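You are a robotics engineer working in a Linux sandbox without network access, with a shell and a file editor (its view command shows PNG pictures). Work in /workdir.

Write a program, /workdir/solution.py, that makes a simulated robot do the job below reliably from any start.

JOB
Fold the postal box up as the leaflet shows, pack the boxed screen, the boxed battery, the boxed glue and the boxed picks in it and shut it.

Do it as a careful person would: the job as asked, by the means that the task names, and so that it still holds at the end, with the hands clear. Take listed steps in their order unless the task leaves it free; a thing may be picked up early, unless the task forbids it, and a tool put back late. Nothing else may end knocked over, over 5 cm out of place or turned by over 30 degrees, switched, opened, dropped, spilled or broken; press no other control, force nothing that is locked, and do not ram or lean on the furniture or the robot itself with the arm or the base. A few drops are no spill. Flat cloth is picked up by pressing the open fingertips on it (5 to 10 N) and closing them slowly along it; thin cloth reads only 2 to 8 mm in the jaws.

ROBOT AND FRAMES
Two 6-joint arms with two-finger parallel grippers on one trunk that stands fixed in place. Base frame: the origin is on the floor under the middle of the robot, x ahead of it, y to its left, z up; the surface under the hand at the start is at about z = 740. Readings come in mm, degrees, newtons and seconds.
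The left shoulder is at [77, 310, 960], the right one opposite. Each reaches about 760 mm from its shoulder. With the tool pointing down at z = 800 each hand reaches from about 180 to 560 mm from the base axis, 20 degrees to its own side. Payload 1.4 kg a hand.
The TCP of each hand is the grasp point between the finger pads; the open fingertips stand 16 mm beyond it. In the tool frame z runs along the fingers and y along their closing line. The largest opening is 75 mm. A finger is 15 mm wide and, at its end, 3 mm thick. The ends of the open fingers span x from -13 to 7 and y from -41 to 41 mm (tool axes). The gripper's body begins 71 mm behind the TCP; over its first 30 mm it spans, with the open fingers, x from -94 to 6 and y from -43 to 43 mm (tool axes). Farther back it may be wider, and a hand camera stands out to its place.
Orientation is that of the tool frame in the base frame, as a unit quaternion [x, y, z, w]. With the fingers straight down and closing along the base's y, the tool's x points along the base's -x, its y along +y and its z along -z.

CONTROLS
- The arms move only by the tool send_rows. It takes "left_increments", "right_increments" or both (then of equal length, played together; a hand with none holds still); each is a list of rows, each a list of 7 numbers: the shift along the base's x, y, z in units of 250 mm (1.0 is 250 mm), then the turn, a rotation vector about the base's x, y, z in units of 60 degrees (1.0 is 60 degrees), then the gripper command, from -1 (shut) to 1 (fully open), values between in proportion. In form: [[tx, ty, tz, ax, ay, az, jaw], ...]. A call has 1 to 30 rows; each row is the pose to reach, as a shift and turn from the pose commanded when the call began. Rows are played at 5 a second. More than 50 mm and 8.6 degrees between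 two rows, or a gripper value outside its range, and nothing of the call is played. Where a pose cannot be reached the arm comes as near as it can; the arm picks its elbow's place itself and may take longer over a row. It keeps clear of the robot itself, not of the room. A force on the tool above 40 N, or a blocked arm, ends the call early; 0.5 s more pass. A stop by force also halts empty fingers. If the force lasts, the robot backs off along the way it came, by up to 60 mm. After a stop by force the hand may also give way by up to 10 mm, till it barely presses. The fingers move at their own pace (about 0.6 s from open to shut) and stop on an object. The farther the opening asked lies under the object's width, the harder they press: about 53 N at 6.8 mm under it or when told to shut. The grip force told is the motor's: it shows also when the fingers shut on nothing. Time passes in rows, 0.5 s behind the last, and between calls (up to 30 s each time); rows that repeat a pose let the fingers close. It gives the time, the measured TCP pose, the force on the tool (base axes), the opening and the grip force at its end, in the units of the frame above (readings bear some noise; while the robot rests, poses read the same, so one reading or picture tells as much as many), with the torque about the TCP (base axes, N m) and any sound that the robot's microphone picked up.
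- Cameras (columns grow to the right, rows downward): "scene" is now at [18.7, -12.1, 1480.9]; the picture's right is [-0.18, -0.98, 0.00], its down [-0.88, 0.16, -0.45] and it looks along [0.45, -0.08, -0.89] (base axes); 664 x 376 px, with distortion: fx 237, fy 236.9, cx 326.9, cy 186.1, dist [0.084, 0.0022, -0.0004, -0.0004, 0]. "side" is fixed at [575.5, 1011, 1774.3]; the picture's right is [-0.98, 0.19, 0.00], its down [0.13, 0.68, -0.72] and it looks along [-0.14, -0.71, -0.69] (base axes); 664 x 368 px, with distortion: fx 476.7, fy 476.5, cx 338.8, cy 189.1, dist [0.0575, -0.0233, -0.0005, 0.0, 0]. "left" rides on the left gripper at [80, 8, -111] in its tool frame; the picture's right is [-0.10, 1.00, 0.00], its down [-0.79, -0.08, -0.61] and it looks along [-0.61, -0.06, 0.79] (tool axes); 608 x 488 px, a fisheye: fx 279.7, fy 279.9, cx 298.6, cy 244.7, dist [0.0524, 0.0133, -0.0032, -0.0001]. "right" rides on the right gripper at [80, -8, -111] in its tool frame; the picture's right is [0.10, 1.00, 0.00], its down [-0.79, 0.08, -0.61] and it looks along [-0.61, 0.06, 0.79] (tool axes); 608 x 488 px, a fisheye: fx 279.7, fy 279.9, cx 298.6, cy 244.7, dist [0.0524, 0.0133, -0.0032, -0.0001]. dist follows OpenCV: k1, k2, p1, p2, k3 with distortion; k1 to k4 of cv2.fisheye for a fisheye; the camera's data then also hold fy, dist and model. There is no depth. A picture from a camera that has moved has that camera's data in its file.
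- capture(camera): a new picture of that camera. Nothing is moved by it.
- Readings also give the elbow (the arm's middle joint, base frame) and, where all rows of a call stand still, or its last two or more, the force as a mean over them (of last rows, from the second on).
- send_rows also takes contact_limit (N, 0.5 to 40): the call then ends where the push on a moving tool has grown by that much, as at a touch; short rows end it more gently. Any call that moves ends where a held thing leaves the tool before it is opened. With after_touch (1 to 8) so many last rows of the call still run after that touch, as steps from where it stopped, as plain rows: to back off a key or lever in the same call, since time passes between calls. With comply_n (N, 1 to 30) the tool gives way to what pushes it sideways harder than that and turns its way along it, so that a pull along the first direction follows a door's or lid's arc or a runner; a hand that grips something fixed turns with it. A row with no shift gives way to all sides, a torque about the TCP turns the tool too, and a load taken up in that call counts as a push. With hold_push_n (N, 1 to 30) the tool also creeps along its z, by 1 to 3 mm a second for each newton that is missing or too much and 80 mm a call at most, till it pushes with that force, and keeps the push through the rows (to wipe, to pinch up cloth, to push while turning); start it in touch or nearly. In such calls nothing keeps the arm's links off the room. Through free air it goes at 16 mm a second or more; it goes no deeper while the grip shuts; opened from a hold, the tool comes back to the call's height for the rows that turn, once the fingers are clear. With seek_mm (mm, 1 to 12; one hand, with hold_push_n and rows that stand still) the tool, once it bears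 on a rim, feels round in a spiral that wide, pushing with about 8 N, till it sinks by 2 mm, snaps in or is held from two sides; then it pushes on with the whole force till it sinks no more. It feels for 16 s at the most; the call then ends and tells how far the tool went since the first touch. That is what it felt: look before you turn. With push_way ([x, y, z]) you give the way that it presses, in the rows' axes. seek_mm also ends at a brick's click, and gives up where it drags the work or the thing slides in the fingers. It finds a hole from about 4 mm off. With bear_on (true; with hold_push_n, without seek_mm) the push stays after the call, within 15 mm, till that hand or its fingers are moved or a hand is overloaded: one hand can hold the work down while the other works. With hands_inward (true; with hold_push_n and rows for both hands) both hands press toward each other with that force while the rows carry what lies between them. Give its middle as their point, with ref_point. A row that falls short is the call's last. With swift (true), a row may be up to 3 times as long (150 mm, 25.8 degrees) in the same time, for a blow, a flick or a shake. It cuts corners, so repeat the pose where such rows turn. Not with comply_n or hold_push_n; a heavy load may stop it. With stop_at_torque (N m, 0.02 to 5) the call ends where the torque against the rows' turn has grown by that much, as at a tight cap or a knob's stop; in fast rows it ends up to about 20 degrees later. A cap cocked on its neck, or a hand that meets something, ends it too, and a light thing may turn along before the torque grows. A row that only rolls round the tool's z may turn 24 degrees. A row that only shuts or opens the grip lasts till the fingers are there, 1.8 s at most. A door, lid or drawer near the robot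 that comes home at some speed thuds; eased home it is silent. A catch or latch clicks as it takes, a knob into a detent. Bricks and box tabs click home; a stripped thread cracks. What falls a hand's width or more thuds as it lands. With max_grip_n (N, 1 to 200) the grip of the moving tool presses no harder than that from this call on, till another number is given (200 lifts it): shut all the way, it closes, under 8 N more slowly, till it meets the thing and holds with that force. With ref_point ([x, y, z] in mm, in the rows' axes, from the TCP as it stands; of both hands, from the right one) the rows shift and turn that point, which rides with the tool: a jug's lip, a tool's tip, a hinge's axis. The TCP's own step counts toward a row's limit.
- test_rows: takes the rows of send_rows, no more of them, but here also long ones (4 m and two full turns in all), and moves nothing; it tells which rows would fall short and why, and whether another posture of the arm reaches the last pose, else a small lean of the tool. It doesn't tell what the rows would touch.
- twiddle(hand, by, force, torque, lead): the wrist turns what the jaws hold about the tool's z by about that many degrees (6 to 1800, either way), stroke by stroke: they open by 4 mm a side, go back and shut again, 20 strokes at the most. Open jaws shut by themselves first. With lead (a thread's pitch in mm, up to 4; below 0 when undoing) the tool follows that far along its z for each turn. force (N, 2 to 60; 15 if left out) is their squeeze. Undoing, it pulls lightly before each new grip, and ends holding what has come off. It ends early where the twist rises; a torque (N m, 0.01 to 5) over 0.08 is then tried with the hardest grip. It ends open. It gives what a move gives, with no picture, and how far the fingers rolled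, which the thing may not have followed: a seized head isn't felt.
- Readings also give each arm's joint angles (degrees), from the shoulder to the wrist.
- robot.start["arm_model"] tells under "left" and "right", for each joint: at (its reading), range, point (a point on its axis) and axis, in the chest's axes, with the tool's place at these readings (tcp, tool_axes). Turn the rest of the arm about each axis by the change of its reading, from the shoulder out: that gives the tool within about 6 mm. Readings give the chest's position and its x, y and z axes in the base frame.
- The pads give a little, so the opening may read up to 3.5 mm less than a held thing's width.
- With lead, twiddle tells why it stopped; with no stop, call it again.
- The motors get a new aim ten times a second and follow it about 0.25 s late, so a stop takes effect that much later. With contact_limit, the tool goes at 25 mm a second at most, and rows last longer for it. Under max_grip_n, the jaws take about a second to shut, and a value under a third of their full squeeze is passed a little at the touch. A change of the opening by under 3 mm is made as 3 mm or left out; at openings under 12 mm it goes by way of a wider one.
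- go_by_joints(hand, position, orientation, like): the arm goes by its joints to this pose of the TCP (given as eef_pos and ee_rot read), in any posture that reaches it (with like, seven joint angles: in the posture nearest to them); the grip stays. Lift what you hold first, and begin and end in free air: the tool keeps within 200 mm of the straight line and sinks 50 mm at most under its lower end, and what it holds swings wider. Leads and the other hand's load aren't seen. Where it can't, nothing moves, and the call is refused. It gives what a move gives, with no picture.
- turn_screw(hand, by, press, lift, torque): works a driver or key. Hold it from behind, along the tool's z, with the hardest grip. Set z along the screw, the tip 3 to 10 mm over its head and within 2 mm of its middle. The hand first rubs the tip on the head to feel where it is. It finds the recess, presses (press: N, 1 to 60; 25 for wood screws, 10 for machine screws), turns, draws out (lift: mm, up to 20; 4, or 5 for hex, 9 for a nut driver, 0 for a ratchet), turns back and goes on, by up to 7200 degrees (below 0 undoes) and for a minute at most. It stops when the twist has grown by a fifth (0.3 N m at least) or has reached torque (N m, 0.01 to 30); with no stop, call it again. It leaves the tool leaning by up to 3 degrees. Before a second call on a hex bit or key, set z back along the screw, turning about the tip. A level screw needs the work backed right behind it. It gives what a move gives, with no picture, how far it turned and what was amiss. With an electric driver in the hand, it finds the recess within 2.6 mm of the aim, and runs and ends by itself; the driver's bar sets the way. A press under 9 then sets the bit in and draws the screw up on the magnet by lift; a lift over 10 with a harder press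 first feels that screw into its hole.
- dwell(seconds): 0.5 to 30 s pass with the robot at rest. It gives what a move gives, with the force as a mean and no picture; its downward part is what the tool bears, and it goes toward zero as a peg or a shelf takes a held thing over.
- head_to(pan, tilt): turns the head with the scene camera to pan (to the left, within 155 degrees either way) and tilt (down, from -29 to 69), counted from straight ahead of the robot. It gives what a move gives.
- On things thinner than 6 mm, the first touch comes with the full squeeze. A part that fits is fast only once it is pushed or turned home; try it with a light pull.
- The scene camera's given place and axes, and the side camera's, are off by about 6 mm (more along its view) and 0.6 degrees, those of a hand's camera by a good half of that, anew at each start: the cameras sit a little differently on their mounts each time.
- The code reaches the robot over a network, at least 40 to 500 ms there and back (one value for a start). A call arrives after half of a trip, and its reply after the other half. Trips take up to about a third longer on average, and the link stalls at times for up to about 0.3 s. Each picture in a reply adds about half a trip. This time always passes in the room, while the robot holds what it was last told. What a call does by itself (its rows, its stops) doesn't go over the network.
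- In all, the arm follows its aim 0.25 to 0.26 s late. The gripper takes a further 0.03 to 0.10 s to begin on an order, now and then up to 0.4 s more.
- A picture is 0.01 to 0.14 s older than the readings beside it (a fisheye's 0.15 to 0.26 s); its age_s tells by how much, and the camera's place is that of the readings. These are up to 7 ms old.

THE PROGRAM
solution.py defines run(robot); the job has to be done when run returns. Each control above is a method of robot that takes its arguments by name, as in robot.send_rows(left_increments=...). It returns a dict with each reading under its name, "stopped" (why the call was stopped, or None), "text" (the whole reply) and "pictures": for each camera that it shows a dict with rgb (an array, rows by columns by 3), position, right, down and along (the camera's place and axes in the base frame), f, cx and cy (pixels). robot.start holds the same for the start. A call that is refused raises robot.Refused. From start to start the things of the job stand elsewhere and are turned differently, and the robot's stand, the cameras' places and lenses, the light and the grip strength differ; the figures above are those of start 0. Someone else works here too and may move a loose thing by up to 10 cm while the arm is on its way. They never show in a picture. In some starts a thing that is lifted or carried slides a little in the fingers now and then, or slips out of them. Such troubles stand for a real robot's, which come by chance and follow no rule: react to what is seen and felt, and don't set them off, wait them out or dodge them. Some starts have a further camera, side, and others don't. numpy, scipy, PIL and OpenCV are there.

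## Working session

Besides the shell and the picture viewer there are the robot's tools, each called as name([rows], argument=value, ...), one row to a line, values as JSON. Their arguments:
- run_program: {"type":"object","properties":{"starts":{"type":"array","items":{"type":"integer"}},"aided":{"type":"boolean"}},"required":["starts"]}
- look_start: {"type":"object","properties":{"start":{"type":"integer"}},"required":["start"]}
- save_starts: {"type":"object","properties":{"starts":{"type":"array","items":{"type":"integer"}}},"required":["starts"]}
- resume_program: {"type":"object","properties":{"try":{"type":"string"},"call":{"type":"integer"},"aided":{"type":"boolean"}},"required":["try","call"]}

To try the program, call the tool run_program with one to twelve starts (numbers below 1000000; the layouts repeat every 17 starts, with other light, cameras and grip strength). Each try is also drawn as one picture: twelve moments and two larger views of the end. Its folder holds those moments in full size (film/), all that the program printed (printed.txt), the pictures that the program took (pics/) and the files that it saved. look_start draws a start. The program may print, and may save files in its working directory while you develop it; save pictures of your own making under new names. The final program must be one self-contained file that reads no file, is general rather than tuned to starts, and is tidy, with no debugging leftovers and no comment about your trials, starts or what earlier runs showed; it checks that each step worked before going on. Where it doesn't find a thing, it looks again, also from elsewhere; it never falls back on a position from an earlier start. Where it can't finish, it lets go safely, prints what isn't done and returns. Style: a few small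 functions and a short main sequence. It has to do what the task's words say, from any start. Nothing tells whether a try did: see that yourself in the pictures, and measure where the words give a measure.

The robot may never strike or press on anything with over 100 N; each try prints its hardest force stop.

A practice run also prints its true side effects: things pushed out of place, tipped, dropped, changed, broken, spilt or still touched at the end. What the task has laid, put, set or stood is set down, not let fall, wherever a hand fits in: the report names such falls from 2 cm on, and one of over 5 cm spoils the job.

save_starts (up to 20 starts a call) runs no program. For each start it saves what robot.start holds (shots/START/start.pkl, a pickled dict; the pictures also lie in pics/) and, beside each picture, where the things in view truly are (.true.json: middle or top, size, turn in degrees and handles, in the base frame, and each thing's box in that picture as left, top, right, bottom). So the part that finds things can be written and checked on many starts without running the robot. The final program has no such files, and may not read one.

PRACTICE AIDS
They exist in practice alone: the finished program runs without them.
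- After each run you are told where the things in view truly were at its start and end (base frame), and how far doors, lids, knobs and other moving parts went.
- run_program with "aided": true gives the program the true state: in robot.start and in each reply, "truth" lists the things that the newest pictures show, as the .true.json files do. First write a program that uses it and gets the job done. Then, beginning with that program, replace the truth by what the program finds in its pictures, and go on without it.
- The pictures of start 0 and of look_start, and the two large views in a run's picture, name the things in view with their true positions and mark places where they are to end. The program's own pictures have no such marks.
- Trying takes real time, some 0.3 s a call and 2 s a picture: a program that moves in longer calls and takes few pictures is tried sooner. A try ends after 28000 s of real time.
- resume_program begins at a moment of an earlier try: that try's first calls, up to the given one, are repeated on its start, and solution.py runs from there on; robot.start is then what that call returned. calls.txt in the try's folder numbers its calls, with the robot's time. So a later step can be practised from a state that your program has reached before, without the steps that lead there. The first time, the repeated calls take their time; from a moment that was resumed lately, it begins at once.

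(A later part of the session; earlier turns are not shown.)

```bash
cd /workdir/dev; cat p_arm.py p_box.py
```

```text
# ---------------------------------------------------------------- the arms

TIP = vec(0, 0, 16)
WRIST = vec(-44, 0, -166.3)
NEAREST = vec(229, -np.inf, -np.inf)


class Halt(Exception):
    """The job can't go on."""


class Slipped(Halt):
    """What the hand held is gone."""


class Arm:
    """One arm. Its poses are those of the fingertips, with the arm's estimated errors taken out."""
    # joint zeros (6), give under the arm's weight (4), camera shift (3) and turn (3), base shift (3) and tilt (2)
    PRIOR = np.r_[np.zeros(6), 0.05, 0.05, 0.5, 0.58, np.zeros(10), -1]
    SPREAD = np.r_[[2.0] * 6, 0.02, 0.02, 0.15, 0.15, [3.0] * 3, [0.35] * 3, [6.0] * 3, 1, 1]
    STIFFNESS = vec(200, 320, 250, 15, 15, 10)

    def __init__(self, start, hand):
        self.hand, self.side = hand, 1 if hand == 'left' else -1
        self.chain = Chain(start, hand)
        self.errors = self.PRIOR.copy()
        self.opening = 75.0
        self.read(start)
        self.aim, self.adrift = self.motors, False

    def read(self, reply):
        h = self.hand
        self.motors = np.array(reply[h + '_eef_pos']), Rotation.from_quat(reply[h + '_ee_rot']).as_matrix()
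        self.joints = np.array(reply[h + '_joint angles'])[Chain.JOINTS]
        self.force = np.array(reply[h + '_contact_force'])
        self.width = reply[h + '_width']

    def weight_torques(self, q):
        p, R, points, axes = self.chain.forward(q)
        wrist = p + R @ WRIST
        masses = [(1, (points[1] + points[2]) / 2, 1.4), (2, (points[2] + points[3]) / 2, 1.0),
                  (3, (points[3] + wrist) / 2, 0.45), (4, wrist + 20 * R[:, 2], 0.4), (5, wrist + 80 * R[:, 2], 0.7)]
        lever = [sum(m * (c - points[j]) for k, c, m in masses if k >= j) for j in range(6)]
        return (np.cross(lever, -0.00981 * Z) * axes).sum(1)

    def joint_errors(self, q, errors):
        return errors[:6] + np.r_[0, errors[6:10], 0] * self.weight_torques(q)

    def mounting(self, errors):
        """How the arm's base truly stands: a turn and a shift."""
        T, base = rot([errors[19], errors[20], 0]), self.chain.points[0]
        return T, base - T @ base + errors[16:19]

    def true_pose(self, motors, q, errors=None):
        errors = self.errors if errors is None else errors
        p0, R0 = self.chain.forward(q)[:2]
        p1, R1 = self.chain.forward(q + self.joint_errors(q, errors))[:2]
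        R, (T, t) = R1 @ R0.T @ motors[1], self.mounting(errors)
        return T @ (motors[0] + p1 - p0 + R @ TIP) + t, T @ R

    @property
    def pose(self):
        return self.true_pose(self.motors, self.joints)

    @property
    def goal(self):
        """The pose last asked for."""
        q = self.chain.inverse(*self.aim)
        return self.true_pose(self.aim, self.joints if q is None else q)

    def joints_for(self, p, R):
        T, t = self.mounting(self.errors)
        q = self.chain.inverse(T.T @ (p - R @ TIP - t), T.T @ R)
        return None if q is None else q - self.joint_errors(q, self.errors)

    def margin(self, p, R):
        """Degrees that the pose leaves to the nearest joint limit or a straight elbow; negative if out of reach."""
        q, (low, high) = self.joints_for(p, R), self.chain.limits.T
        return -99.0 if q is None else min(*(q - low), *(high - q), 0.35 * (q[2] - 22))

    def bearing(self, p):
        return angle(*(p - self.chain.points[0])[1::-1])

    def eased(self, p, R):
        """The turn R, leaned away from the arm's base as little as it takes to leave the joints some room."""
        axis = unit(np.cross(p - self.chain.points[0], Z))
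        return max((rot(axis * lean) @ R for lean in range(0, 58, 3)), key=lambda Q: min(self.margin(p, Q), 7))

    def motor_pose(self, p, R):
        if self.margin(p, R) < 0.3:
            raise Halt(f'the {self.hand} hand cannot reach {np.round(p)}')
        p, R = self.chain.forward(self.joints_for(p, R))[:2]
        return np.maximum(p, NEAREST), R

    def pressing(self, p, R, force, at=None):
        """The pose to ask for so that the soft joints press with a force at a pose."""
        at = p if at is None else at
        q = self.chain.inverse(*self.motor_pose(p, R))
        points, axes = self.chain.forward(q)[2:]
        give = np.degrees(1 / self.STIFFNESS) + np.r_[0, self.errors[6:10], 0]
        q = q + give * (np.cross((at - points) / 1000, force) * axes).sum(1)
        return self.true_pose(self.chain.forward(q)[:2], q)

    def rows(self, poses):
        rows, (p0, R0) = [], self.aim
        for p, R, opening in poses:
            p, R = self.motor_pose(p, R)
            rows.append([float(v) for v in np.r_[(p - p0) / 250, rotvec(R @ R0.T) / 60, np.clip(opening / 37.5 - 1, -1, 1)]])
        return rows


def blend(a, b, t):
    return a[0] + (b[0] - a[0]) * t, rot(rotvec(b[1] @ a[1].T) * t) @ a[1]


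def spaced(ways, step):
    """The arms' ways in even steps that keep pace with each other."""
    tracks = {arm: [] for arm in ways}
    at = {arm: (*arm.goal, arm.opening) for arm in ways}
    for k in range(max(map(len, ways.values()))):
        to = {arm: (*way[min(k, len(way) - 1)], at[arm][2]) for arm, way in ways.items()}
        turns = {a: np.linalg.norm(rotvec(to[a][1] @ at[a][1].T)) for a in ways}
        n = max(max(np.linalg.norm(to[a][0] - at[a][0]) / step, turns[a] / min(7.5, step)) for a in ways)
        for t in np.linspace(0, 1, max(1, int(np.ceil(n))) + 1)[1:]:
            for arm in ways:
                tracks[arm].append((*blend(at[arm], to[arm], t), at[arm][2] + (to[arm][2] - at[arm][2]) * t))
        at = to
    return tracks


class Rig:
    """Both arms and the cameras."""

    def __init__(self, robot):
        self.robot = robot
        self.left, self.right = self.arms = [Arm(robot.start, h) for h in HANDS]
        self.scene_errors, self.clicks = np.zeros(6), 0

    def call(self, control, **arguments):
        try:
            return getattr(self.robot, control)(**arguments)
        except self.robot.Refused as refusal:
            raise Halt(refusal) from None

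    def take(self, reply):
        self.clicks += str(reply.get('heard')).count('click')
        for arm in self.arms:
            arm.read(reply)
        return reply

    def move(self, ways, step=35.0, rest=0, carrying=False, **options):
        """Lead each arm in ways through its list of (place, turn[, opening]); return why it stopped early, if so."""
        while True:
            goals = {arm: [arm.goal] for arm in self.arms}
            tracks = {arm: t + t[-1:] * rest for arm, t in spaced(ways, step).items()}
            total = len(tracks[next(iter(ways))])
            size = int(np.ceil(total / np.ceil(total / 30)))
            for k in range(0, total, size):
                stopped = self.play({arm: t[k:k + size] for arm, t in tracks.items()}, options)
                if stopped:
                    break
            if not stopped or carrying or 'left the tool' not in stopped:
                return stopped
            row = min(k + int(re.search(r'\d+', stopped)[0]), total - 1)
            ways, rest = goals | {arm: t[row:] for arm, t in tracks.items()}, 0

    def follow(self, ways, **options):
        stopped = self.move(ways, **options)
        if stopped:
            raise (Slipped if 'left the tool' in stopped else Halt)(stopped)

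    def travel(self, arm, to, height=110, exact=True, **options):
        """Up from where the hand is, across and down to a pose; the hand turns the way its joints allow."""
        ends = [(vec(p[0], p[1], max(p[2], TABLE + height)), R) for p, R in (arm.pose, to[:2])]
        first, last = ((p, arm.eased(p, R)) for p, R in ends)
        q = [arm.chain.inverse(*arm.motor_pose(*pose)) for pose in (first, last)]
        between = [(blend(first, last, t)[0], arm.chain.forward(q[0] + (q[1] - q[0]) * t)[1]) for t in (1 / 3, 2 / 3)]
        across = [(p, arm.eased(p, R)) for p, R in between] if np.abs(q[1] - q[0]).max() > 50 else []
        way = [(*first, arm.opening), *across, (*last, *to[2:])]
        self.follow({arm: way + [to] * exact}, **options)

    def play(self, tracks, options):
        rows = {arm.hand + '_increments': arm.rows(t) for arm, t in tracks.items()}
        reply = self.take(self.call('send_rows', **rows, **options))
        short = any('out of reach' in key for key in reply)
        for arm in self.arms:
            if arm in tracks:
                arm.opening = tracks[arm][-1][2]
            if reply['stopped'] or short:
                arm.aim, arm.adrift = arm.motors, True
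            elif arm in tracks:
                arm.aim = arm.motor_pose(*tracks[arm][-1][:2])
        if short:
            raise Halt('an arm is in the way of the robot itself')
        return reply['stopped']

    def anchor(self, arm):
        """After a stop the pose that the robot holds as commanded is only roughly known: set it anew, in free air."""
        if arm.adrift:
            p, R = arm.aim
            self.take(self.call('go_by_joints', hand=arm.hand, position=p.tolist(), like=np.insert(arm.joints, 2, 0).tolist(),
                                orientation=Rotation.from_matrix(R).as_quat().tolist()))
            arm.adrift = False

    def look(self, arm=None):
        name = arm.hand if arm else 'scene'
        return View(self.call('capture', camera=name)['pictures'][name], self, arm)


# ---------------------------------------------------------------- the cameras

class View:
    """A picture with its camera's place."""

    def __init__(self, picture, rig, arm):
        self.data, self.rgb, self.arm = picture, picture['rgb'], arm
        self.given = np.array(picture['position']), np.array([picture[k] for k in ('right', 'down', 'along')]).T
        if arm:
            self.motors, self.joints, self.width = arm.motors, arm.joints, arm.width
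        self.place, self.axes = self.camera(arm.errors if arm else rig.scene_errors)

    def camera(self, errors):
        place, axes = self.given
        if not self.arm:
            return place + errors[:3], rot(errors[3:]) @ axes
        p0, R0 = self.motors
        p, R = self.arm.true_pose(self.motors, self.joints, errors)
        return p + R @ (R0.T @ (place - p0) - TIP + errors[10:13]), R @ rot(errors[13:16]) @ R0.T @ axes

    def project(self, points, camera=None):
        place, axes = camera or (self.place, self.axes)
        x, y, z = np.moveaxis((points - place) @ axes, -1, 0)
        c, k = self.data, self.data['dist']
        if c['model'] == 'fisheye':
            r = np.hypot(x, y) + 1e-9
            t = np.arctan2(r, z)
            s = t * np.polyval([k[3], k[2], k[1], k[0], 1], t * t) / r
            u, v = x * s, y * s
        else:
            x, y = x / z, y / z
            r2 = x * x + y * y
            s = np.polyval([k[4], k[1], k[0], 1], r2)
            u = x * s + 2 * k[2] * x * y + k[3] * (r2 + 2 * x * x)
            v = y * s + 2 * k[3] * x * y + k[2] * (r2 + 2 * y * y)
        return np.stack([c['cx'] + c['f'] * u, c['cy'] + c['fy'] * v], -1)

    def blue(self):
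        """The blue channel, in which card stands out most, with the robot's dark hands blanked out."""
        rgb = self.rgb.astype(np.float32)
        blue = cv2.GaussianBlur(rgb[..., 2], (0, 0), 0.7)
        light = cv2.GaussianBlur(rgb.max(2), (0, 0), 1.5)
        dark = cv2.morphologyEx((light < 0.42 * np.percentile(light, 90)).astype(np.uint8), cv2.MORPH_OPEN, np.ones((7, 7)))
        blue[cv2.dilate(dark, np.ones((9, 9))) > 0] = np.nan
        return blue

    def sample(self, image, points):
        uv = self.project(points).astype(np.float32)
        return cv2.remap(image, uv[..., 0], uv[..., 1], cv2.INTER_LINEAR)

    def from_above(self, x, y, z):
        """The picture laid onto the level plane z, with rows along x and columns along y."""
        return self.sample(self.rgb, np.stack(np.broadcast_arrays(x[:, None], y[None], z), -1)).astype(np.float32)


# ---------------------------------------------------------------- the box

def panels():
    """Each panel's parent, its outward way, its crease's distance from the floor's middle and its outline, lying flat."""
    whole = lambda half: [(-u, v) for u, v in half[::-1]] + half
    found = {'floor': (None, None, 0, whole([(101.3, -81.3), (101.3, 81.3)])),
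             'front': ('floor', -Y, 81.3, whole([(101, -81.3), (101, -129)])),
             'top': ('front', -Y, 129, whole([(99.2, -129), (99, -136)])),
             'inner': ('top', -Y, 136, whole([(99, -136), (96, -182.5)])),
             'back': ('floor', Y, 81.3, whole([(101, 81.3), (101, 130)])),
             'lid': ('back', Y, 130, whole([(97, 130), (97, 283)])),
             'flap': ('lid', Y, 283, whole([(93.6, 283), (81.3, 324)]))}
    for s, name in ((-1, 'near '), (1, 'far ')):
        own = lambda shape: [(s * u, v) for u, v in shape]
        found[name + 'side'] = 'floor', s * X, 101.3, own([(101.3, -79), (150, -79), (150, 78), (101.3, 78)])
        found[name + 'front ear'] = name + 'side', -Y, 79, own([(103, -79), (103, -138), (138, -138), (147.7, -119), (148.2, -79)])
        found[name + 'back ear'] = name + 'side', Y, 78, own([(103, 78), (103, 134), (138.4, 134), (148.2, 115.5), (148.2, 78)])
        found[name + 'wing'] = 'lid', s * X, 97, own([(97, 135.5), (110, 140), (120.7, 150.2), (130, 164.5), (138.1, 182), (138.1, 262), (97, 277.5)])
    return found


def borders(shape):
    """Starts, ends and outward normals of a convex outline's sides."""
    a = np.c_[shape, np.full(len(shape), CARD / 2)]
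    b = np.roll(a, -1, 0)
    n = np.cross(b - a, Z) / np.linalg.norm(b - a, axis=1)[:, None]
    return a, b, n * np.sign(((a - a.mean(0)) * n).sum(1))[:, None]


def rim(name, step=5.0):
    """Points along a flat panel's outline, their outward normals, and whether they lie on a cut edge."""
    points, normals = [], []
    for a, b, n in zip(*BORDERS[name]):
        length = np.linalg.norm(b - a)
        for d in np.arange(3, length - 2.9, step):
            points.append(a + (b - a) * d / length)
            normals.append(n)
    points, normals = np.array(points), np.array(normals)
    joined = [other for other in PANELS if PANELS[other][0] == name or other == PANELS[name][0]]
    return points, normals, ~np.any([covers(other, points + normals) for other in joined], 0)


def covers(name, points):
    a, _, n = BORDERS[name]
    return (points @ n.T <= (a * n).sum(1)).all(1)


PANELS = panels()
BORDERS = {name: borders(PANELS[name][3]) for name in PANELS}
RIMS = {name: rim(name) for name in PANELS}


class Box:
    """Where the box lies and how it is folded. Its frame has u away from the robot, v toward the lid and z up."""

    def __init__(self, spot):
        self.side = 1 if abs(spot[2]) > 90 else -1
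        self.origin = vec(spot[0], spot[1], TABLE)
        self.axes = rot(Z * (spot[2] + 90 * (1 + self.side))) * [1, -self.side, 1]
        self.angles = dict.fromkeys(PANELS, 0.0)

    def at(self, p):
        return self.origin + np.asarray(p, float) @ self.axes.T

    def pose(self, p, R):
        """A hand's pose in the box's frame as one in the base frame."""
        return self.at(p), self.axes @ R * [1, -self.side, 1]

    def local(self, p):
        return (p - self.origin) @ self.axes

    @property
    def turn(self):
        return angle(self.axes[1, 0], self.axes[0, 0])

    @property
    def spot(self):
        return vec(*self.origin[:2], self.turn + 90 * (1 + self.side))

    def folding(self, name):
        """Turn and shift that take a panel from the flat blank to its place in the box's frame."""
        parent, out, distance, _ = PANELS[name]
        if not parent:
            return np.eye(3), np.zeros(3)
        R, t = self.folding(parent)
        Q, crease = rot(np.cross(out, Z) * self.angles[name]), out * distance + Z * CARD / 2
        return R @ Q, t + R @ (crease - Q @ crease)

    def on(self, name, p):
        R, t = self.folding(name)
        return np.asarray(p, float) @ R.T + t

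    def changed(self, shift=(0, 0, 0), turn=(0, 0, 0), angles=()):
        other = copy.copy(self)
        other.origin, other.axes = self.origin + shift, rot(turn) @ self.axes
        other.angles = {**self.angles, **dict(angles)}
        return other

    def nearest_card(self, eye, points):
        """How far short of each point the line of sight meets card; very negative if it never does."""
        depth = np.full(len(points), -1e6)
        for name in PANELS:
            R, t = self.folding(name)
            e, p = (eye - t) @ R, (points - t) @ R
            s = (CARD / 2 - e[2]) / (p[:, 2] - e[2] + 1e-9)
            hit = covers(name, e + s[:, None] * (p - e)) & (s > 0)
            depth[hit] = np.maximum(depth, (1 - s) * np.linalg.norm(p - e, axis=1))[hit]
        return depth

    def edges(self, eye, names=PANELS):
        """Where a bright face is seen to end: per panel, the flat points, the ways across and the ways along."""
        eye, found = self.local(eye), {}
        for name in names:
            (R, t), (points, normals, cut) = self.folding(name), RIMS[name]
            rays = (eye - t) @ R - points
            rays /= np.linalg.norm(rays, axis=1)[:, None]
            facing = np.sign(rays[:, 2:]) * Z
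            face = points + facing * CARD / 2
            probes = np.vstack([face - 2 * normals, face + 3 * normals, face + 9 * normals]) @ R.T + t
            inside, close, farther = self.nearest_card(eye, probes).reshape(3, -1)
            brown = cut & ((rays * normals).sum(1) > 0.3) & (close < -2)
            on_table = (np.maximum(close, farther) < -1e5) & (np.abs(rays[:, 2]) > 0.2)
            seen = (brown | on_table) & (inside < 1)
            if seen.any():
                found[name] = np.stack([face, np.where(brown[:, None], -facing, normals), np.cross(normals, Z)])[:, seen]
        return found

    def placed(self, edges):
        """Edges in the base frame."""
        parts = [np.empty((3, 0, 3))]
        for name, flat in edges.items():
            R, t = self.folding(name)
            parts.append(flat @ R.T + [[t], [0 * t], [0 * t]])
        points, across, along = np.concatenate(parts, 1) @ self.axes.T
        return self.origin + points, across, along
```

```bash
cd /workdir/dev; cat p_kin.py | head -60; cat p_main.py full.py d_dev.py; W=170 ./lg 072_start40 | sed -n 1,60p
```

```text
import collections
import contextlib
import copy
import functools
import itertools
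import re

import numpy as np
import cv2
from scipy.optimize import least_squares
from scipy.spatial.transform import Rotation

# ---------------------------------------------------------------- geometry

X, Y, Z = np.eye(3)
DOWN = np.diag([-1.0, 1.0, -1.0])
HANDS = ('left', 'right')
TABLE = 740.0


def vec(*a):
    return np.array(a, float)


def unit(v):
    return v / np.linalg.norm(v)


def sin(a):
    return np.sin(np.radians(a))


def cos(a):
    return np.cos(np.radians(a))


def angle(y, x):
    return np.degrees(np.arctan2(y, x))


def wrap(a):
    return (a + 180) % 360 - 180


def rot(v):
    """Rotation matrix of a rotation vector in degrees."""
    return cv2.Rodrigues(np.radians(np.asarray(v, float)))[0]


def rotvec(R):
    return Rotation.from_matrix(R).as_rotvec(degrees=True)


class Chain:
    """Forward and inverse kinematics of one arm, from the robot's own arm model."""
    JOINTS = [0, 1, 3, 4, 5, 6]
    HOME = vec(0, 0, 90, 90, 90, 0)

    def __init__(self, start, hand):
        m = start['arm_model'][hand]


# ---------------------------------------------------------------- the job

def plan(job, packer):
    """The steps in their order: what each is, how to tell that it is done, how to try it, and what to do before."""
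    given, centre, nothing = functools.partial, packer.centre, lambda: False
    fold = lambda name: (f'fold the {name}', given(job.is_folded, name), given(job.fold, name), centre)
    turn = lambda ear: (f'turn the {ear}s in', given(job.ears_are_in, ear), given(job.turn_ears, ear), centre)
    pack = lambda item: (f'pack the boxed {item.name}', given(packer.is_packed, item), given(packer.pack, item), nothing)
    return [('slide the box within reach', lambda: not centre(), nothing, nothing),
            fold('far side'), fold('near side'), turn('front ear'), turn('back ear'),
            ('raise the front wall', job.front_is_up, job.raise_front, centre),
            ('lock the front wall', job.front_is_locked, job.lock_front, centre),
            ('raise the back wall', job.back_is_up, job.raise_back, centre),
            ('lay the lid back', lambda: job.lid_slope() < 18, job.lay_back, nothing),
            fold('far wing'), fold('near wing'), fold('flap'),
            ('lift the lid', job.back_is_up, job.raise_back, centre),
            *map(pack, ITEMS), ('shut the lid', packer.is_shut, job.shut, nothing)]


def perform(job, done, attempt, prepare, tries=5):
    """Try a step until it is seen to be done."""
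    trouble = 'it does not come out right'
    for job.tries in range(tries + 1):
        try:
            if done() or prepare() and done():
                return
            if job.tries < tries:
                attempt()
        except Halt as halt:
            trouble = halt
            log('HALT', halt, [f'{f.name}:{f.lineno}' for f in traceback.extract_tb(halt.__traceback__)[1:5]])
            job.back_off()
            job.find()
    raise Halt(trouble)


def run(robot):
    rig = Rig(robot)
    try:
        job = Job(rig, find_blank(rig))
    except Halt as trouble:
        print(f'Nothing is done: {trouble}.')
        return
    steps = plan(job, Packer(job))
    try:
        while steps:
            perform(job, *steps[0][1:])
            del steps[0]
    except Exception as trouble:
        print(f'Stopped: {trouble}. Not done:', '; '.join(name for name, *_ in steps))
    job.back_off()
NOTES = False
def main(robot, state):
    if state:
        first, job, packer = state; rig = job.rig; rig.robot = robot
    else:
        rig = Rig(robot); first = -1
        job = Job(rig, find_blank(rig)); packer = Packer(job)
    for k, (name, *step) in list(enumerate(plan(job, packer), -1))[first + 1:]:
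        mark(rig, f'{k}' if k >= 0 else '99', (k, job, packer), name)
        if k == globals().get('UNTIL'): return
        perform(job, *step)
    job.back_off()
    print('DONE', robot.last['t'])


# ================================================================ development harness
import sys, pickle, base64, traceback, time
np.set_printoptions(precision=1, suppress=True, linewidth=220)
SHORT = {'back wall': 'B', 'lid': 'L', 'right lid wing': 'Wr', 'left lid wing': 'Wl', 'right back ear': 'EBr', 'left back ear': 'EBl', 'lid flap': 'FL',
         'right side': 'Sr', 'left side': 'Sl', 'front wall': 'F', 'right front ear': 'EFr', 'left front ear': 'EFl', 'wall top': 'T', 'inner wall': 'I'}

class Tap:
    """Counts and logs the calls."""
    def __init__(self, robot, n=0):
        self.r, self.n, self.start, self.Refused = robot, n, robot.start, robot.Refused
        self.views = []; self.truth = None; self.last = robot.start
    def __getattr__(self, name):
        def call(**kw):
            rep = getattr(self.r, name)(**kw); self.n += 1
            if name == 'capture': self.truth = rep.get('truth')
            elif name != 'test_rows':
                self.last = rep
                if rep.get('stopped'): print(f'   [{self.n}] stopped:', rep['stopped'][:40] if 'as was asked' in rep['stopped'] else rep['stopped'][:250])
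                for k in rep:
                    if k not in self.start and not k.startswith('stop') and k not in ('truth', 'taken') and 'joints allow' not in k and 'mean force' not in k: print(f'   [{self.n}]', k, str(rep[k])[:250])
            return rep
        return call

def truth_line(truth):
    if not truth: return ''
    a = {SHORT[t['name'][11:]]: t['now'] for t in truth if 'now' in t}
    b = [f"box {t['centre']} {t['yaw']:.0f} t{t['tilt']:.0f}" for t in truth if t['name'] == 'postal box']
    return ' '.join(b) + ' ' + ' '.join(f'{k}={a[k]:.0f}' for k in sorted(a) if abs(a[k]) > 0.6)

_look = Rig.look
def look(self, arm=None):
    v = _look(self, arm)
    if isinstance(self.robot, Tap):
        ok, buf = cv2.imencode('.png', v.rgb)
        self.robot.views.append(dict(n=self.robot.n, hand=arm.hand if arm else None, png=buf.tobytes(), data={k: x for k, x in v.data.items() if k != 'rgb'},
                                 place=v.place, axes=v.axes, truth=self.robot.truth, read=self.robot.last and {k: x for k, x in self.robot.last.items() if k not in ('pictures', 'truth', 'text')},
                                 errors=[a.errors for a in self.arms] + [self.scene_errors]))
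    return v
Rig.look = look

def snap(rig, tag, *arms, side=False):
    """Pictures for the log, with the truth."""
    seen = {}
    if side:
        try: rig.robot.capture(camera='side'); seen.update({t['name']: t for t in rig.robot.truth or []})
        except rig.robot.Refused: pass
    for a in arms or [None]:
        rig.look(a); seen.update({t['name']: t for t in rig.robot.truth or []})
    print(f'[{rig.robot.n}] {tag}:', truth_line(list(seen.values())))
    return seen

def mark(rig, name, state, text=''):
    robot = rig.robot; rig.robot = None
    open(f'ck_{name}.pkl', 'wb').write(pickle.dumps((robot.n, freeze(state))))
    rig.robot = robot
    print(f'[{robot.n}] == {name} {text}', flush=True)

def freeze(o, memo=None):
    memo = {} if memo is None else memo
    if id(o) in memo: return memo[id(o)]
    if type(o).__name__ in ('Rig', 'Arm', 'Chain', 'Job', 'Box', 'Packer'):
        d = memo[id(o)] = {'__cls__': type(o).__name__}
        d.update({k: freeze(v, memo) for k, v in o.__dict__.items()}); return d
    if type(o).__name__ == 'View': return None
    if type(o).__name__ == 'Step': return {'__step__': tuple(o)}
    if type(o).__name__ == 'Item': return '@' + o.name
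    if isinstance(o, (list, tuple)): return type(o)(freeze(v, memo) for v in o)
    if isinstance(o, dict): return {freeze(k): freeze(v, memo) for k, v in o.items()}
    return o

def thaw(o, memo=None):
    memo = {} if memo is None else memo
    if id(o) in memo: return memo[id(o)]
    if isinstance(o, dict) and '__step__' in o: return Step(*o['__step__'])
    if isinstance(o, dict) and '__cls__' in o:
        x = memo[id(o)] = object.__new__(globals()[o['__cls__']])
        x.__dict__.update({k: thaw(v, memo) for k, v in o.items() if k != '__cls__'}); return x
    if isinstance(o, str) and o[:1] == '@': return next(i for i in ITEMS if i.name == o[1:])
    if isinstance(o, (list, tuple)): return type(o)(thaw(v, memo) for v in o)
    if isinstance(o, dict): return {thaw(k): thaw(v, memo) for k, v in o.items()}
    return o

def run(robot):
    old = sys.stdout; sys.stdout = open('log.txt', 'w')
    n, state = (0, None) if not CHECKPOINT else pickle.loads(base64.b64decode(CHECKPOINT))
    tap = Tap(robot, n)
    try:
        main(tap, thaw(state))
    except Exception:
        traceback.print_exc(file=sys.stdout)
    finally:
        sys.stdout.close(); sys.stdout = old
        pickle.dump(tap.views, open('views.pkl', 'wb'))

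def _box(lo, hi, n=(5, 5, 3)):
    return np.stack(np.meshgrid(*[np.linspace(a, b, k) for a, b, k in zip(lo, hi, n)]), -1).reshape(-1, 3)
def hand_cloud(opening):
    f = [(x, s * (opening / 2 + t), -d) for d, t, x0 in ((0, 1.5, -5), (20, 6, -22), (40, 16, -39), (62, 28, -57)) for x in (x0, (x0 + 6) / 2, 6) for s in (-1, 1)]
    f = np.array(f, float); f[:, 1] = f[:, 1].clip(-55, 55)
    return np.vstack([f, _box((-94, -50, -117), (6, 50, -87), (7, 7, 3)), _box((-79, -35, -215), (-9, 35, -117), (4, 4, 6)), _box((68, -22, -148), (105, 22, -112), (3, 3, 3)), _box((6, -8, -130), (70, 8, -115), (4, 2, 2))])
def arm_cloud(arm, p, R, opening):
    """p, R: motor TCP pose."""
    q = arm.chain.inverse(p, R)
    if q is None: return p[None], -99
    pts = arm.chain.forward(q)[2]
    fore = pts[2] + np.linspace(0.3, 1, 6)[:, None] * (pts[3] - pts[2])
    fore = (fore[:, None] + 35 * np.vstack([np.eye(3), -np.eye(3)])).reshape(-1, 3)
    return np.vstack([hand_cloud(opening) @ R.T + p + R @ TIP, fore]), np.minimum(q - arm.chain.limits[:, 0], arm.chain.limits[:, 1] - q).min()
_play = Rig.play
def play(self, tracks, options):
    from scipy.spatial import cKDTree
    worst = [999, 999, 999]
    n = len(next(iter(tracks.values())))
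    for k in sorted({*range(0, n, 2), n - 1}):
        cl = []
        for a in self.arms:
            c, m = arm_cloud(a, *(a.motor_pose(*tracks[a][k][:2]) if a in tracks else a.aim), a.opening); cl.append(c)
            if a in tracks:
                d = np.maximum(c - [150, 999, 855], [0, -999, 770] - c).clip(0)
                worst[1], worst[2] = min(worst[1], np.linalg.norm(d, axis=1).min()), min(worst[2], m)
        worst[0] = min(worst[0], cKDTree(cl[0]).query(cl[1])[0].min())
    if worst[0] < 35 or worst[1] < 20 or worst[2] < 2.5: print(f'   [{self.robot.n + 1}] TIGHT hands {worst[0]:.0f} platform {worst[1]:.0f} joints {worst[2]:.0f}')
    return _play(self, tracks, options)
Rig.play = play


def local_names(box):
    n, f = ('r', 'l') if box.side > 0 else ('l', 'r')
    d = {'B': 'back', 'L': 'lid', 'FL': 'flap', 'F': 'front', 'T': 'top', 'I': 'inner'}
    for k, name in (('S', 'side'), ('EF', 'front ear'), ('EB', 'back ear'), ('W', 'wing')):
        d[k + n], d[k + f] = 'near ' + name, 'far ' + name
    return d
def true_angles(box, truth):
    names = local_names(box)
    return {names[SHORT[t['name'][11:]]]: t['now'] for t in truth or [] if 'now' in t}
def abbr(n): return ''.join(w[0] for w in n.split()).upper() if ' ' in n else n
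def true_box(truth):
    return ' '.join(f"{t['centre'][0]:.0f},{t['centre'][1]:.0f},{t['centre'][2]:.0f} {t['yaw']:.0f} t{t['tilt']:.0f}" for t in truth or [] if t['name'] == 'postal box')
def report(job, view, box, share, choices=()):
    t = true_angles(box, job.rig.robot.truth)
    job.rig.robot.views[-1].update(prior=freeze(job.box), choices=choices, white=getattr(view.arm, 'white', None))
    asked = {n for c in choices for n in c[0]}
    print(f'[{job.rig.robot.n}] look {view.arm.hand[0] if view.arm else 'S'} {box.origin[:2]} {box.turn:.1f} q{share:.2f} | {true_box(job.rig.robot.truth)} |',
          ' '.join(f"{abbr(n)} {a:.0f}/{t[n]:.0f}" if n in t else f'{abbr(n)} {a:.0f}' for n, a in box.angles.items() if n in asked or abs(a - t.get(n, a)) > 7))
NOTES = True
def note(job, arm, text, cams=None):
    t = {}; last = job.rig.robot.last
    if not NOTES: return log(f'  . [{job.rig.robot.n}] {text}: tip {job.tip(arm)} F {job.box.axes.T @ arm.force} w {arm.width:.1f}')
    for a in cams or [arm]:
        job.rig.look(a); t.update(true_angles(job.box, job.rig.robot.truth))
    print(f'[{job.rig.robot.n}] {text}: tip {job.tip(arm)} F {job.box.axes.T @ arm.force} w {arm.width:.1f} g {last[arm.hand + "_finger_force"]:.0f} | {true_box(job.rig.robot.truth)} |',
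          ' '.join(f'{abbr(n)} {a:.0f}' for n, a in t.items() if abs(a) > 0.6))

def log(*a): print(*a, flush=True)
def report_item(packer, tag, item, miss, spot):
    t = [t for t in packer.rig.robot.truth or [] if t['name'] == 'boxed ' + item.name]
    if spot is None and tag == 'scan': return
    print(f'[{packer.rig.robot.n}] {tag} {item.name} miss {miss:.1f} {spot} |', t and f"{t[0]['centre']} {wrap(2 * (t[0]['yaw'] + 90)) / 2} t{t[0]['tilt']}")
072_start40
search 0.92847717 [ 400.5 -107.9   24. ]
moved [-0.  0. -0.]
[38] == 99 slide the box within reach
[40] scan screen miss 0.7 [330.3 386.1 740.   99.6] | [341.0, 384.0, 749.0] -81.0 t0
[40] scan battery miss 1.8 [559.9 424.6 740.  118.1] | [573.0, 420.0, 749.0] -64.0 t0
[42] scan glue miss 0.7 [ 321.1 -361.3  740.    22.5] | [325.0, -366.0, 750.0] 22.0 t0
[42] scan picks miss 1.0 [ 578.  -305.   740.    37.9] | [583.0, -312.0, 748.0] 36.0 t0
[45] close screen miss 0.5 [331.7 385.5 740.   99.3] | [341.0, 384.0, 749.0] -81.0 t0
[48] grip screen w 57.7 err [-0.5  0.6  0.8] lean 0.0
[51] put screen w 57.7 err [-0.2 -0.5  0.1] [-0.8 -0.2  0.7]
[53] close screen miss 0.4 [366.  449.7 740.    0.6] | [376.0, 447.0, 749.0] 0.0 t0
centre from [ 388.8 -102.5   24. ] off [  4.2  74.5 -24. ] shifts [-14.1  70.6 112.1  97.5]
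[58] slide right way [-20.1 101.2] lag [-0.1 -0.4  0. ] F [ 0.9 -4.9 12. ] left way [126.5  79.3] lag [ 4.4 -6.9  1.3] F [-6.6 -2.5 13.7]
[59] slide right way [-20.1 101.2] lag [-0.4 -1.2  0. ] F [ 0.3 -4.8 11.4] left way [126.5  79.3] lag [ 2.4 -6.2  0.8] F [-6.7 -0.4 13.5]
[60] slide right way [-20.1 101.2] lag [-0.5 -2.2 -0. ] F [ 3.1 -4.5 11.9] left way [126.5  79.3] lag [-0.  -5.7  1. ] F [-4.7  0.9 15.8]
[64] look r [392.5 -37.9] 4.2 q0.95 | 401,-42,742 4 t0 | 
centre from [392.5 -37.9   4.2] off [ 0.5  9.9 -4.2] shifts [-2.8  9.8 19.9 10.6]
[69] slide right way [-3.9 18.5] lag [-0.2 -0.3 -0.1] F [ 0.8 -4.7  9.2] left way [27.  16.9] lag [ 2.8 -4.2  0.3] F [-5.3 -2.4 14.1]
[70] slide right way [-3.9 18.5] lag [-0.5 -0.7 -0.2] F [ 0.8 -5.9 10.3] left way [27.  16.9] lag [ 1.7 -4.4  0.2] F [-7.5 -1.5 14.8]
[71] slide right way [-3.9 18.5] lag [-0.4 -0.9 -0.3] F [ 1.6 -3.9 10.7] left way [27.  16.9] lag [ 0.7 -4.4  0.1] F [-4.6  0.4 15.9]
[75] look r [395.1 -26.1] 0.4 q0.95 | 404,-30,742 0 t0 | 
[75] == 0 fold the far side
[77] look r [395.7 -26.3] 0.4 q0.98 | 404,-30,742 0 t0 | FS 0/0 FFE 0 FBE 0
  . [79] landed: tip [117.7 -39.5  -3.3] F [-3.4 -1.6 28.7] w 65.8
  . [80] closed: tip [118.8 -39.4  -3.3] F [-0.  -0.9 27.3] w 58.9
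  . [81] roll 19 w 58.9: tip [107.8 -41.    3. ] F [-1.5 -1.2 27.2] w 50.2
  . [83] landed: tip [118.9 -38.9  -1.9] F [ 3.1 -1.  29.3] w 64.7
  . [84] closed: tip [117.5 -39.2  -2. ] F [ 2.1 -0.8 27.1] w 61.2
  . [85] roll 33 w 61.2: tip [101.6 -41.7   7.4] F [-1.4 -1.4 26.5] w 53.9
[89] look r [398.2 -28.1] 0.7 q0.98 | 407,-31,742 0 t0 | FS 8/1 FFE 0 FBE 0
  . [95] pushed: tip [ 43.3 -40.2   7.9] F [ 5.3 -0.3 17.4] w 75.1
[101] look r [392.8 -31.5] -1.9 q0.96 | 400,-34,742 -2 t0 | FS 75/76 FFE 0/-1 FBE 0
  . [107] pushed: tip [ 55.1 -38.7   1.9] F [ 8.5  1.6 12.4] w 75.1
[113] look r [387.8 -32.6] -3.5 q0.95 | 396,-36,742 -4 t0 | FS 79/80 FFE 0/-2 FBE 0
centre from [387.8 -32.6  -3.5] off [5.2 4.6 3.5] shifts [  7.9   4.5 -10.8   5.1]
[118] slide right way [11.6  3.1] lag [1.9 3.2 0.2] F [-5.8 -3.1 10. ] left way [-15.9   2.2] lag [ 0.2 -1.2  1.6] F [ 9.   2.3 17.7]
[119] slide right way [11.6  3.1] lag [0.3 1.8 0.4] F [-6.1 -3.8 11.6] left way [-15.9   2.2] lag [ 0.3 -1.2  1.6] F [ 8.9  2.3 19.7]
[123] look r [389.8 -27.7] -0.9 q0.95 | 398,-32,742 -1 t0 | 
[125] look r [391.1 -28.1] -1.0 q0.97 | 398,-32,742 -1 t0 | FS 79/80 FFE 0/-2 FBE 0
  . [131] pushed: tip [ 55.4 -38.8   2.1] F [ 9.   1.3 12.7] w 75.1
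[137] look r [387.1 -31.2] -2.4 q0.93 | 395,-34,742 -3 t0 | FS 81/82 FFE 0/-3 FBE 0
[137] == 1 fold the near side
[139] look r [387.5 -30.2] -2.4 q0.91 | 395,-34,742 -3 t0 | NS 0/0 NFE 0 NBE 0
centre from [387.5 -30.2  -2.4] off [5.5 2.2 2.4] shifts [ 7.3  2.2 -5.7  2.5]
[144] slide right way [12.5  0.9] lag [-0.3  2.8  1. ] F [-6.4 -2.6 13.5] left way [-9.7  0.1] lag [ 1.1 -1.4  0.8] F [ 7.7  1.6 13.2]
[148] look r [390.5 -28.4] -0.7 q0.95 | 399,-32,742 -1 t0 | 
[150] look r [391.4 -27.7] -0.5 q0.94 | 399,-32,742 -1 t0 | NS 0/0 NFE 0 NBE 0
  . [152] landed: tip [-126.8  -38.6   -0.6] F [ 3.1  0.1 26.9] w 65.5
  . [153] closed: tip [-128.4  -39.3   -0.3] F [-1.5 -0.  28.4] w 53.9
  . [154] roll 19 w 53.9: tip [-124.9  -38.     8.9] F [-2.  -0.1 29. ] w 52.8
  . [156] landed: tip [-130.8  -37.8    0.7] F [-3.2  0.4 25.9] w 59.7
  . [157] closed: tip [-129.3  -38.6    0.4] F [-2.2  1.2 25.1] w 52.8
  . [158] roll 33 w 52.8: tip [-122.8  -36.2   13.4] F [ 1.1  1.4 30.1] w 44.9
[162] look r [388.4 -30.6] -1.0 q0.91 | 396,-33,742 -2 t0 | NS 13/15 NFE 0 NBE 0
  . [168] pushed: tip [-30.9 -34.8  17.6] F [-1.5  0.7 28.5] w 74.5
[174] look r [388.7 -30.8] -0.9 q0.85 | 396,-34,742 -1 t0 | NS 84/84 NFE -39/-38 NBE -39
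[174] == 2 turn the front ears in
[176] look r [388.7 -30.9] -1.0 q0.87 | 396,-34,742 -1 t0 | NFE -39/-38 FFE -3/-3
  . [182] gripped: tip [ 106.5 -124.9   29.8] F [-2.2 -0.4  0.5] w 2.6
```

```bash
cd /workdir/dev; sed -n 60,102p p_kin.py; cat dry.py; grep -n "def tool" -A6 p_*.py; grep -n "def parked" -A5 p_*.py; cat off.py | head -40
```

```text
        m = start['arm_model'][hand]
        C, o = np.array(start['chest axes']).T, np.array(start['chest position'])
        self.at = np.array(m['at'])[self.JOINTS]
        self.limits = np.array(m['range'])[self.JOINTS]
        self.points = np.array(m['point'])[self.JOINTS] @ C.T + o
        self.axes = np.array([unit(C @ m['axis'][j]) for j in self.JOINTS])
        self.tcp = C @ m['tcp'] + o
        self.tool = rot(rotvec(C @ np.array(m['tool_axes']).T))
        self.tcp, self.tool, self.points, self.axes = self.forward(self.HOME)
        self.at = self.HOME

    def forward(self, q):
        R, t, points, axes = np.eye(3), np.zeros(3), [], []
        for a, c, d in zip(self.axes, self.points, q - self.at):
            points.append(R @ c + t)
            axes.append(R @ a)
            Q = rot(a * d)
            t, R = t + R @ (c - Q @ c), R @ Q
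        return R @ self.tcp + t, R @ self.tool, np.array(points), np.array(axes)

    def inverse(self, p, R):
        """Joint angles of the elbow-up posture, or None out of reach."""
        base, shoulder, elbow, wrist, bend = self.points[:5]
        knot = vec(wrist[0], wrist[1], bend[2])
        w = p + R @ self.tool.T @ (knot - self.tcp) - base
        azimuth = angle(w[1], w[0])
        R = rot(-Z * azimuth) @ R
        pitch = angle(-R[2, 2], R[0, 2])
        side = np.degrees(np.arcsin(np.clip(R[1, 2], -1, 1)))
        rest = (rot(Y * (pitch - 90)) @ rot(X * side) @ DOWN).T @ R
        link = wrist[2] - bend[2]
        r = np.hypot(w[0], w[1]) - link * cos(pitch) - (shoulder - base)[0]
        z = w[2] + link * sin(pitch) - (shoulder - base)[2]
        upper, fore = (elbow - shoulder)[2], np.hypot(*(wrist - elbow)[[0, 2]])
        c = (r * r + z * z - upper ** 2 - fore ** 2) / (2 * upper * fore)
        if abs(c) > 0.985:
            return None
        knee = np.degrees(np.arccos(c))
        lift = angle(r, z) - angle(fore * sin(knee), upper + fore * c)
        knee += angle(*(wrist - elbow)[[2, 0]])
        signs = np.sign([self.axes[0, 2], 1, 1, 1, self.axes[4, 0], -self.axes[5, 2]])
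        turn = vec(azimuth, lift, knee - 90, pitch - lift - knee, side, angle(rest[1, 0], rest[0, 0]))
        return self.HOME + signs * turn
"""Kinematic dry run: the arms follow their rows exactly; nothing is seen."""
from off import *
import lib, sys
from scipy.spatial import cKDTree
from t6 import truth
lib.NOTES = False
lib.Rig.play = lib._play
lib.log = lambda *a: None
class Fake:
    Refused = RuntimeError
    def __init__(self, s):
        self.start = pickle.load(open(f'/workdir/shots/{s}/start.pkl', 'rb')); self.n = 0; self.t = 0
        self.chains = {h: Chain(self.start, h) for h in HANDS}
        self.state = {h: [np.array(self.start[h + '_eef_pos']), Rotation.from_quat(self.start[h + '_ee_rot']).as_matrix(), 75.] for h in HANDS}
        self.rec = []; self.stage = ''; self.width = None; self.truth = None
    def reply(self):
        r = {'stopped': None, 't': self.t, 'heard': 'click click'}
        for h, (p, R, w) in self.state.items():
            q = self.chains[h].inverse(p, R)
            r.update({h + '_eef_pos': p, h + '_ee_rot': Rotation.from_matrix(R).as_quat(), h + '_joint angles': np.insert(q, 2, 0), h + '_contact_force': np.zeros(3), h + '_width': w, h + '_finger_force': 0})
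        self.last = r; self.n += 1; self.t += 0.9
        return r
    def send_rows(self, **kw):
        base = {h: list(s) for h, s in self.state.items()}
        rows = {h: kw[h + '_increments'] for h in HANDS if h + '_increments' in kw}
        n = len(next(iter(rows.values()))); assert n <= 30
        for k in range(n):
            for h in rows:
                r = np.array(rows[h][k]); p, R = base[h][0] + r[:3] * 250, rot(r[3:6] * 60) @ base[h][1]
                d, a = np.linalg.norm(p - self.state[h][0]), np.linalg.norm(rotvec(R @ self.state[h][1].T))
                assert d <= 50 and a <= 8.6, (self.stage, d, a)
                w = (r[6] + 1) * 37.5
                if w < 1 and base[h][2] > 1 and kw.get('max_grip_n') in (14, 10): w = self.width or base[h][2] - 6
                if w < 1 and kw.get('max_grip_n') == 15: w = 2.5
                self.state[h] = [p, R, w]
            self.t += 0.2
            self.rec.append((self.stage, tuple(rows), {h: tuple(s) for h, s in self.state.items()}, sys._getframe(1)))
            self.rec[-1] = self.rec[-1][:3] + (where(),)
        return self.reply()
    def go_by_joints(self, **kw): return self.reply()
    def head_to(self, **kw): return self.reply()
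    def dwell(self, seconds): self.t += seconds; return self.reply()
def where():
    f = sys._getframe(2); names = []
    while f:
        if f.f_code.co_name not in ('play', 'move', 'follow', 'go', 'travel', 'together', '<lambda>', '<module>', 'attempt'): names.append(f'{f.f_code.co_name}:{f.f_lineno}')
        f = f.f_back
    return names[0]
def audit(robot, rig, box, leaflet=590, every=2):
    out = {}
    for stage, moving, st, src in robot.rec[::every]:
        o = out.setdefault(stage, dict(joint=(99, ''), q3=(999, ''), hands=(999, ''), plat=(999, ''), leaf=(999, ''), low=[]))
        cl = {}
        for a in rig.arms:
            p, R, w = st[a.hand]; cl[a.hand], m = arm_cloud(a, p, R, w)
            if a.hand in moving:
                c = cl[a.hand]; q = a.chain.inverse(p, R)
                tp, tR = a.true_pose((p, R), q); tc = hand_cloud(w) @ tR.T + tp
                d = np.maximum(c - [150, 999, 855], [0, -999, 770] - c).clip(0)
                inside = (tc[:, 1] > -220) & (tc[:, 1] < 350)
                leaf = ((leaflet + (tc[:, 2] - TABLE) * np.tan(np.radians(27)) - tc[:, 0]) * cos(27))[inside].min(initial=999)
                for k, v in (('joint', m), ('q3', q[2]), ('plat', np.linalg.norm(d, axis=1).min()), ('leaf', leaf)): o[k] = min(o[k], (round(float(v)), src))
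                o['low'] += list(box.local(tc[tc[:, 2] < TABLE + 24]))
        o['hands'] = min(o['hands'], (round(cKDTree(cl['left']).query(cl['right'])[0].min()), src))
    return out
def show(out):
    for stage, o in out.items():
        low = np.array(o.pop('low')).reshape(-1, 3)
        print(f'{stage:8}', ' '.join(f'{k} {v[0]}' + (f'({v[1]})' if v[0] < dict(joint=6, q3=42, hands=40, plat=25, leaf=25)[k] else '') for k, v in o.items()),
              '| low', *( [low.min(0)[:2].round(), low.max(0)[:2].round()] if len(low) else []))
lib.Job.see = lambda self, arm, *c, **k: True
lib.ajar = lambda view, box: box.changed(angles=dict(back=90, lid=55))
lib.Rig.look = lambda self, arm=None: None
def setup(s, errs=None):
    robot = Fake(s); rig = Rig(robot)
    if errs is not None: rig.left.errors, rig.right.errors = errs
    rig.move({arm: [parked(arm)] for arm in rig.arms})
    return robot, rig
def one(s, k=0, verbose=True, dx=0):
    T = truth(s); robot, rig = setup(s); rng = np.random.default_rng(k * 17 + s)
    if k:
        for a in rig.arms: a.errors = Arm.PRIOR + Arm.SPREAD * rng.normal(size=21) * 0.9
    b = T['postal box']; job = Job(rig, vec(*b['centre'][:2], b['yaw'])); packer = Packer(job); ev = []
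    if k: job.home = job.home + rng.uniform(-1, 1, 3) * (7, 15, 2) + (2, 0, 0)
    packer.spots = {i: vec(*T['boxed ' + i.name]['centre'][:2], TABLE, T['boxed ' + i.name]['yaw'] + 90) for i in ITEMS}
    packer.scan = lambda w: None; packer.sight = lambda arm, item: 0
    lib.find_item = lambda *a: (9, None); lib.report_item = lambda *a: None
    pick, dn = packer.pick, packer.draw_near
    def pick2(arm, item, goal):
        robot.width = item.size[1] - 1; r = pick(arm, item, goal); robot.width = None; ev.append(f'{item.name[:3]}>{goal[0]:.0f},{goal[1]:.0f}'); return r
    def dn2(arm, item): dn(arm, item); ev.append(f'DRAW {item.name[:3]} {packer.spots[item][:2].round()}')
    packer.pick, packer.draw_near = pick2, dn2
    for name, done, act, prepare in plan(job, packer):
        robot.stage = name
        try:
            if not (done() or prepare() and done()): act()
            assert done()
        except (Halt, StopIteration, AssertionError) as e: ev.append(('FAIL', name, str(e)[-40:], [f'{f.name}:{f.lineno}' for f in traceback.extract_tb(e.__traceback__)[1:5]]))
    text = [' '.join(map(str, (s, job.box.side, robot.n, round(robot.t), *ev)))] if verbose else [f'{s} {k} {e}' for e in ev if e[0] == 'FAIL']
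    for st, o in audit(robot, rig, job.box).items():
        bad = [f'{n} {v}' for n, v in o.items() if n != 'low' and v[0] < dict(joint=2, q3=33 if verbose else 28, hands=35 if verbose else 22, plat=15 if verbose else 3, leaf=-999)[n]]
        if bad: text.append(f'      {s} {k} {st} ' + ' '.join(bad))
    return text
if __name__ == '__main__':
    from multiprocessing import Pool
    with Pool(2) as p:
        for k in map(int, sys.argv[1:]):
            for text in p.starmap(one, [(s, k, k == 0) for s in range(17)]):
                for t in text: print(t)
p_blank.py:118:def tool(heading, lean=0.0, toward=0.0):
p_blank.py-119-    """Fingers down with the hand's camera looking along heading, then leaned so that they point toward a heading."""
p_blank.py-120-    return rot(lean * vec(sin(toward), -cos(toward), 0)) @ rot(Z * heading) @ DOWN
p_blank.py-121-
p_blank.py-122-
p_blank.py-123-def parked(arm):
p_blank.py-124-    return vec(270, 470 * arm.side, 990), tool(20 * arm.side)
p_blank.py:123:def parked(arm):
p_blank.py-124-    return vec(270, 470 * arm.side, 990), tool(20 * arm.side)
p_blank.py-125-
p_blank.py-126-
p_blank.py-127-def survey(rig, arm, spot):
p_blank.py-128-    """Pictures of the blank by one hand's camera from several postures."""
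from lib import *
import lib
def load(run):
    s = int(run.split('start')[1].split('_')[0]) % 17
    st = pickle.load(open(f'/workdir/shots/{s}/start.pkl', 'rb'))
    class R: start = st
    rig = Rig(R); out = []
    for e in pickle.load(open(f'/workdir/runs/{run}/views.pkl', 'rb')):
        if e['read']: rig.take(e['read'])
        rig.left.errors, rig.right.errors, rig.scene_errors = [np.r_[x, np.zeros(5)] if len(x) == 16 else x for x in e['errors']]
        pic = dict(e['data'], rgb=cv2.imdecode(np.frombuffer(e['png'], np.uint8), 1))
        v = View(pic, rig, getattr(rig, e['hand']) if e['hand'] else None); v.n = e['n']; v.truth = e['truth']; v.prior = thaw(e.get('prior')); v.choices = e.get('choices'); v.white = e.get('white')
        out.append(v)
    return rig, out
def tile(ims, cols, path='/tmp/a.png'):
    H = max(i.shape[0] for i in ims); W = max(i.shape[1] for i in ims)
    m = np.zeros((H*((len(ims)+cols-1)//cols), W*cols, 3), np.uint8)
    for k, i in enumerate(ims): m[(k//cols)*H:(k//cols)*H+i.shape[0], (k%cols)*W:(k%cols)*W+i.shape[1]] = i
    cv2.imwrite(path, m[:, :, ::-1])
def overlay(v, box, sc=1.0):
    im = cv2.resize(np.ascontiguousarray(v.rgb), None, fx=sc, fy=sc, interpolation=cv2.INTER_CUBIC)
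    P = box.placed(box.edges(v.place))[0]
    for u in v.project(P): cv2.circle(im, tuple(np.round(((u + .5) * sc - .5) * 16).astype(int).tolist()), 14, (255, 0, 0), -1, cv2.LINE_AA, 4)
    cv2.putText(im, str(v.n), (4, 16), 0, 0.55, (255, 0, 0), 2)
    return im
```

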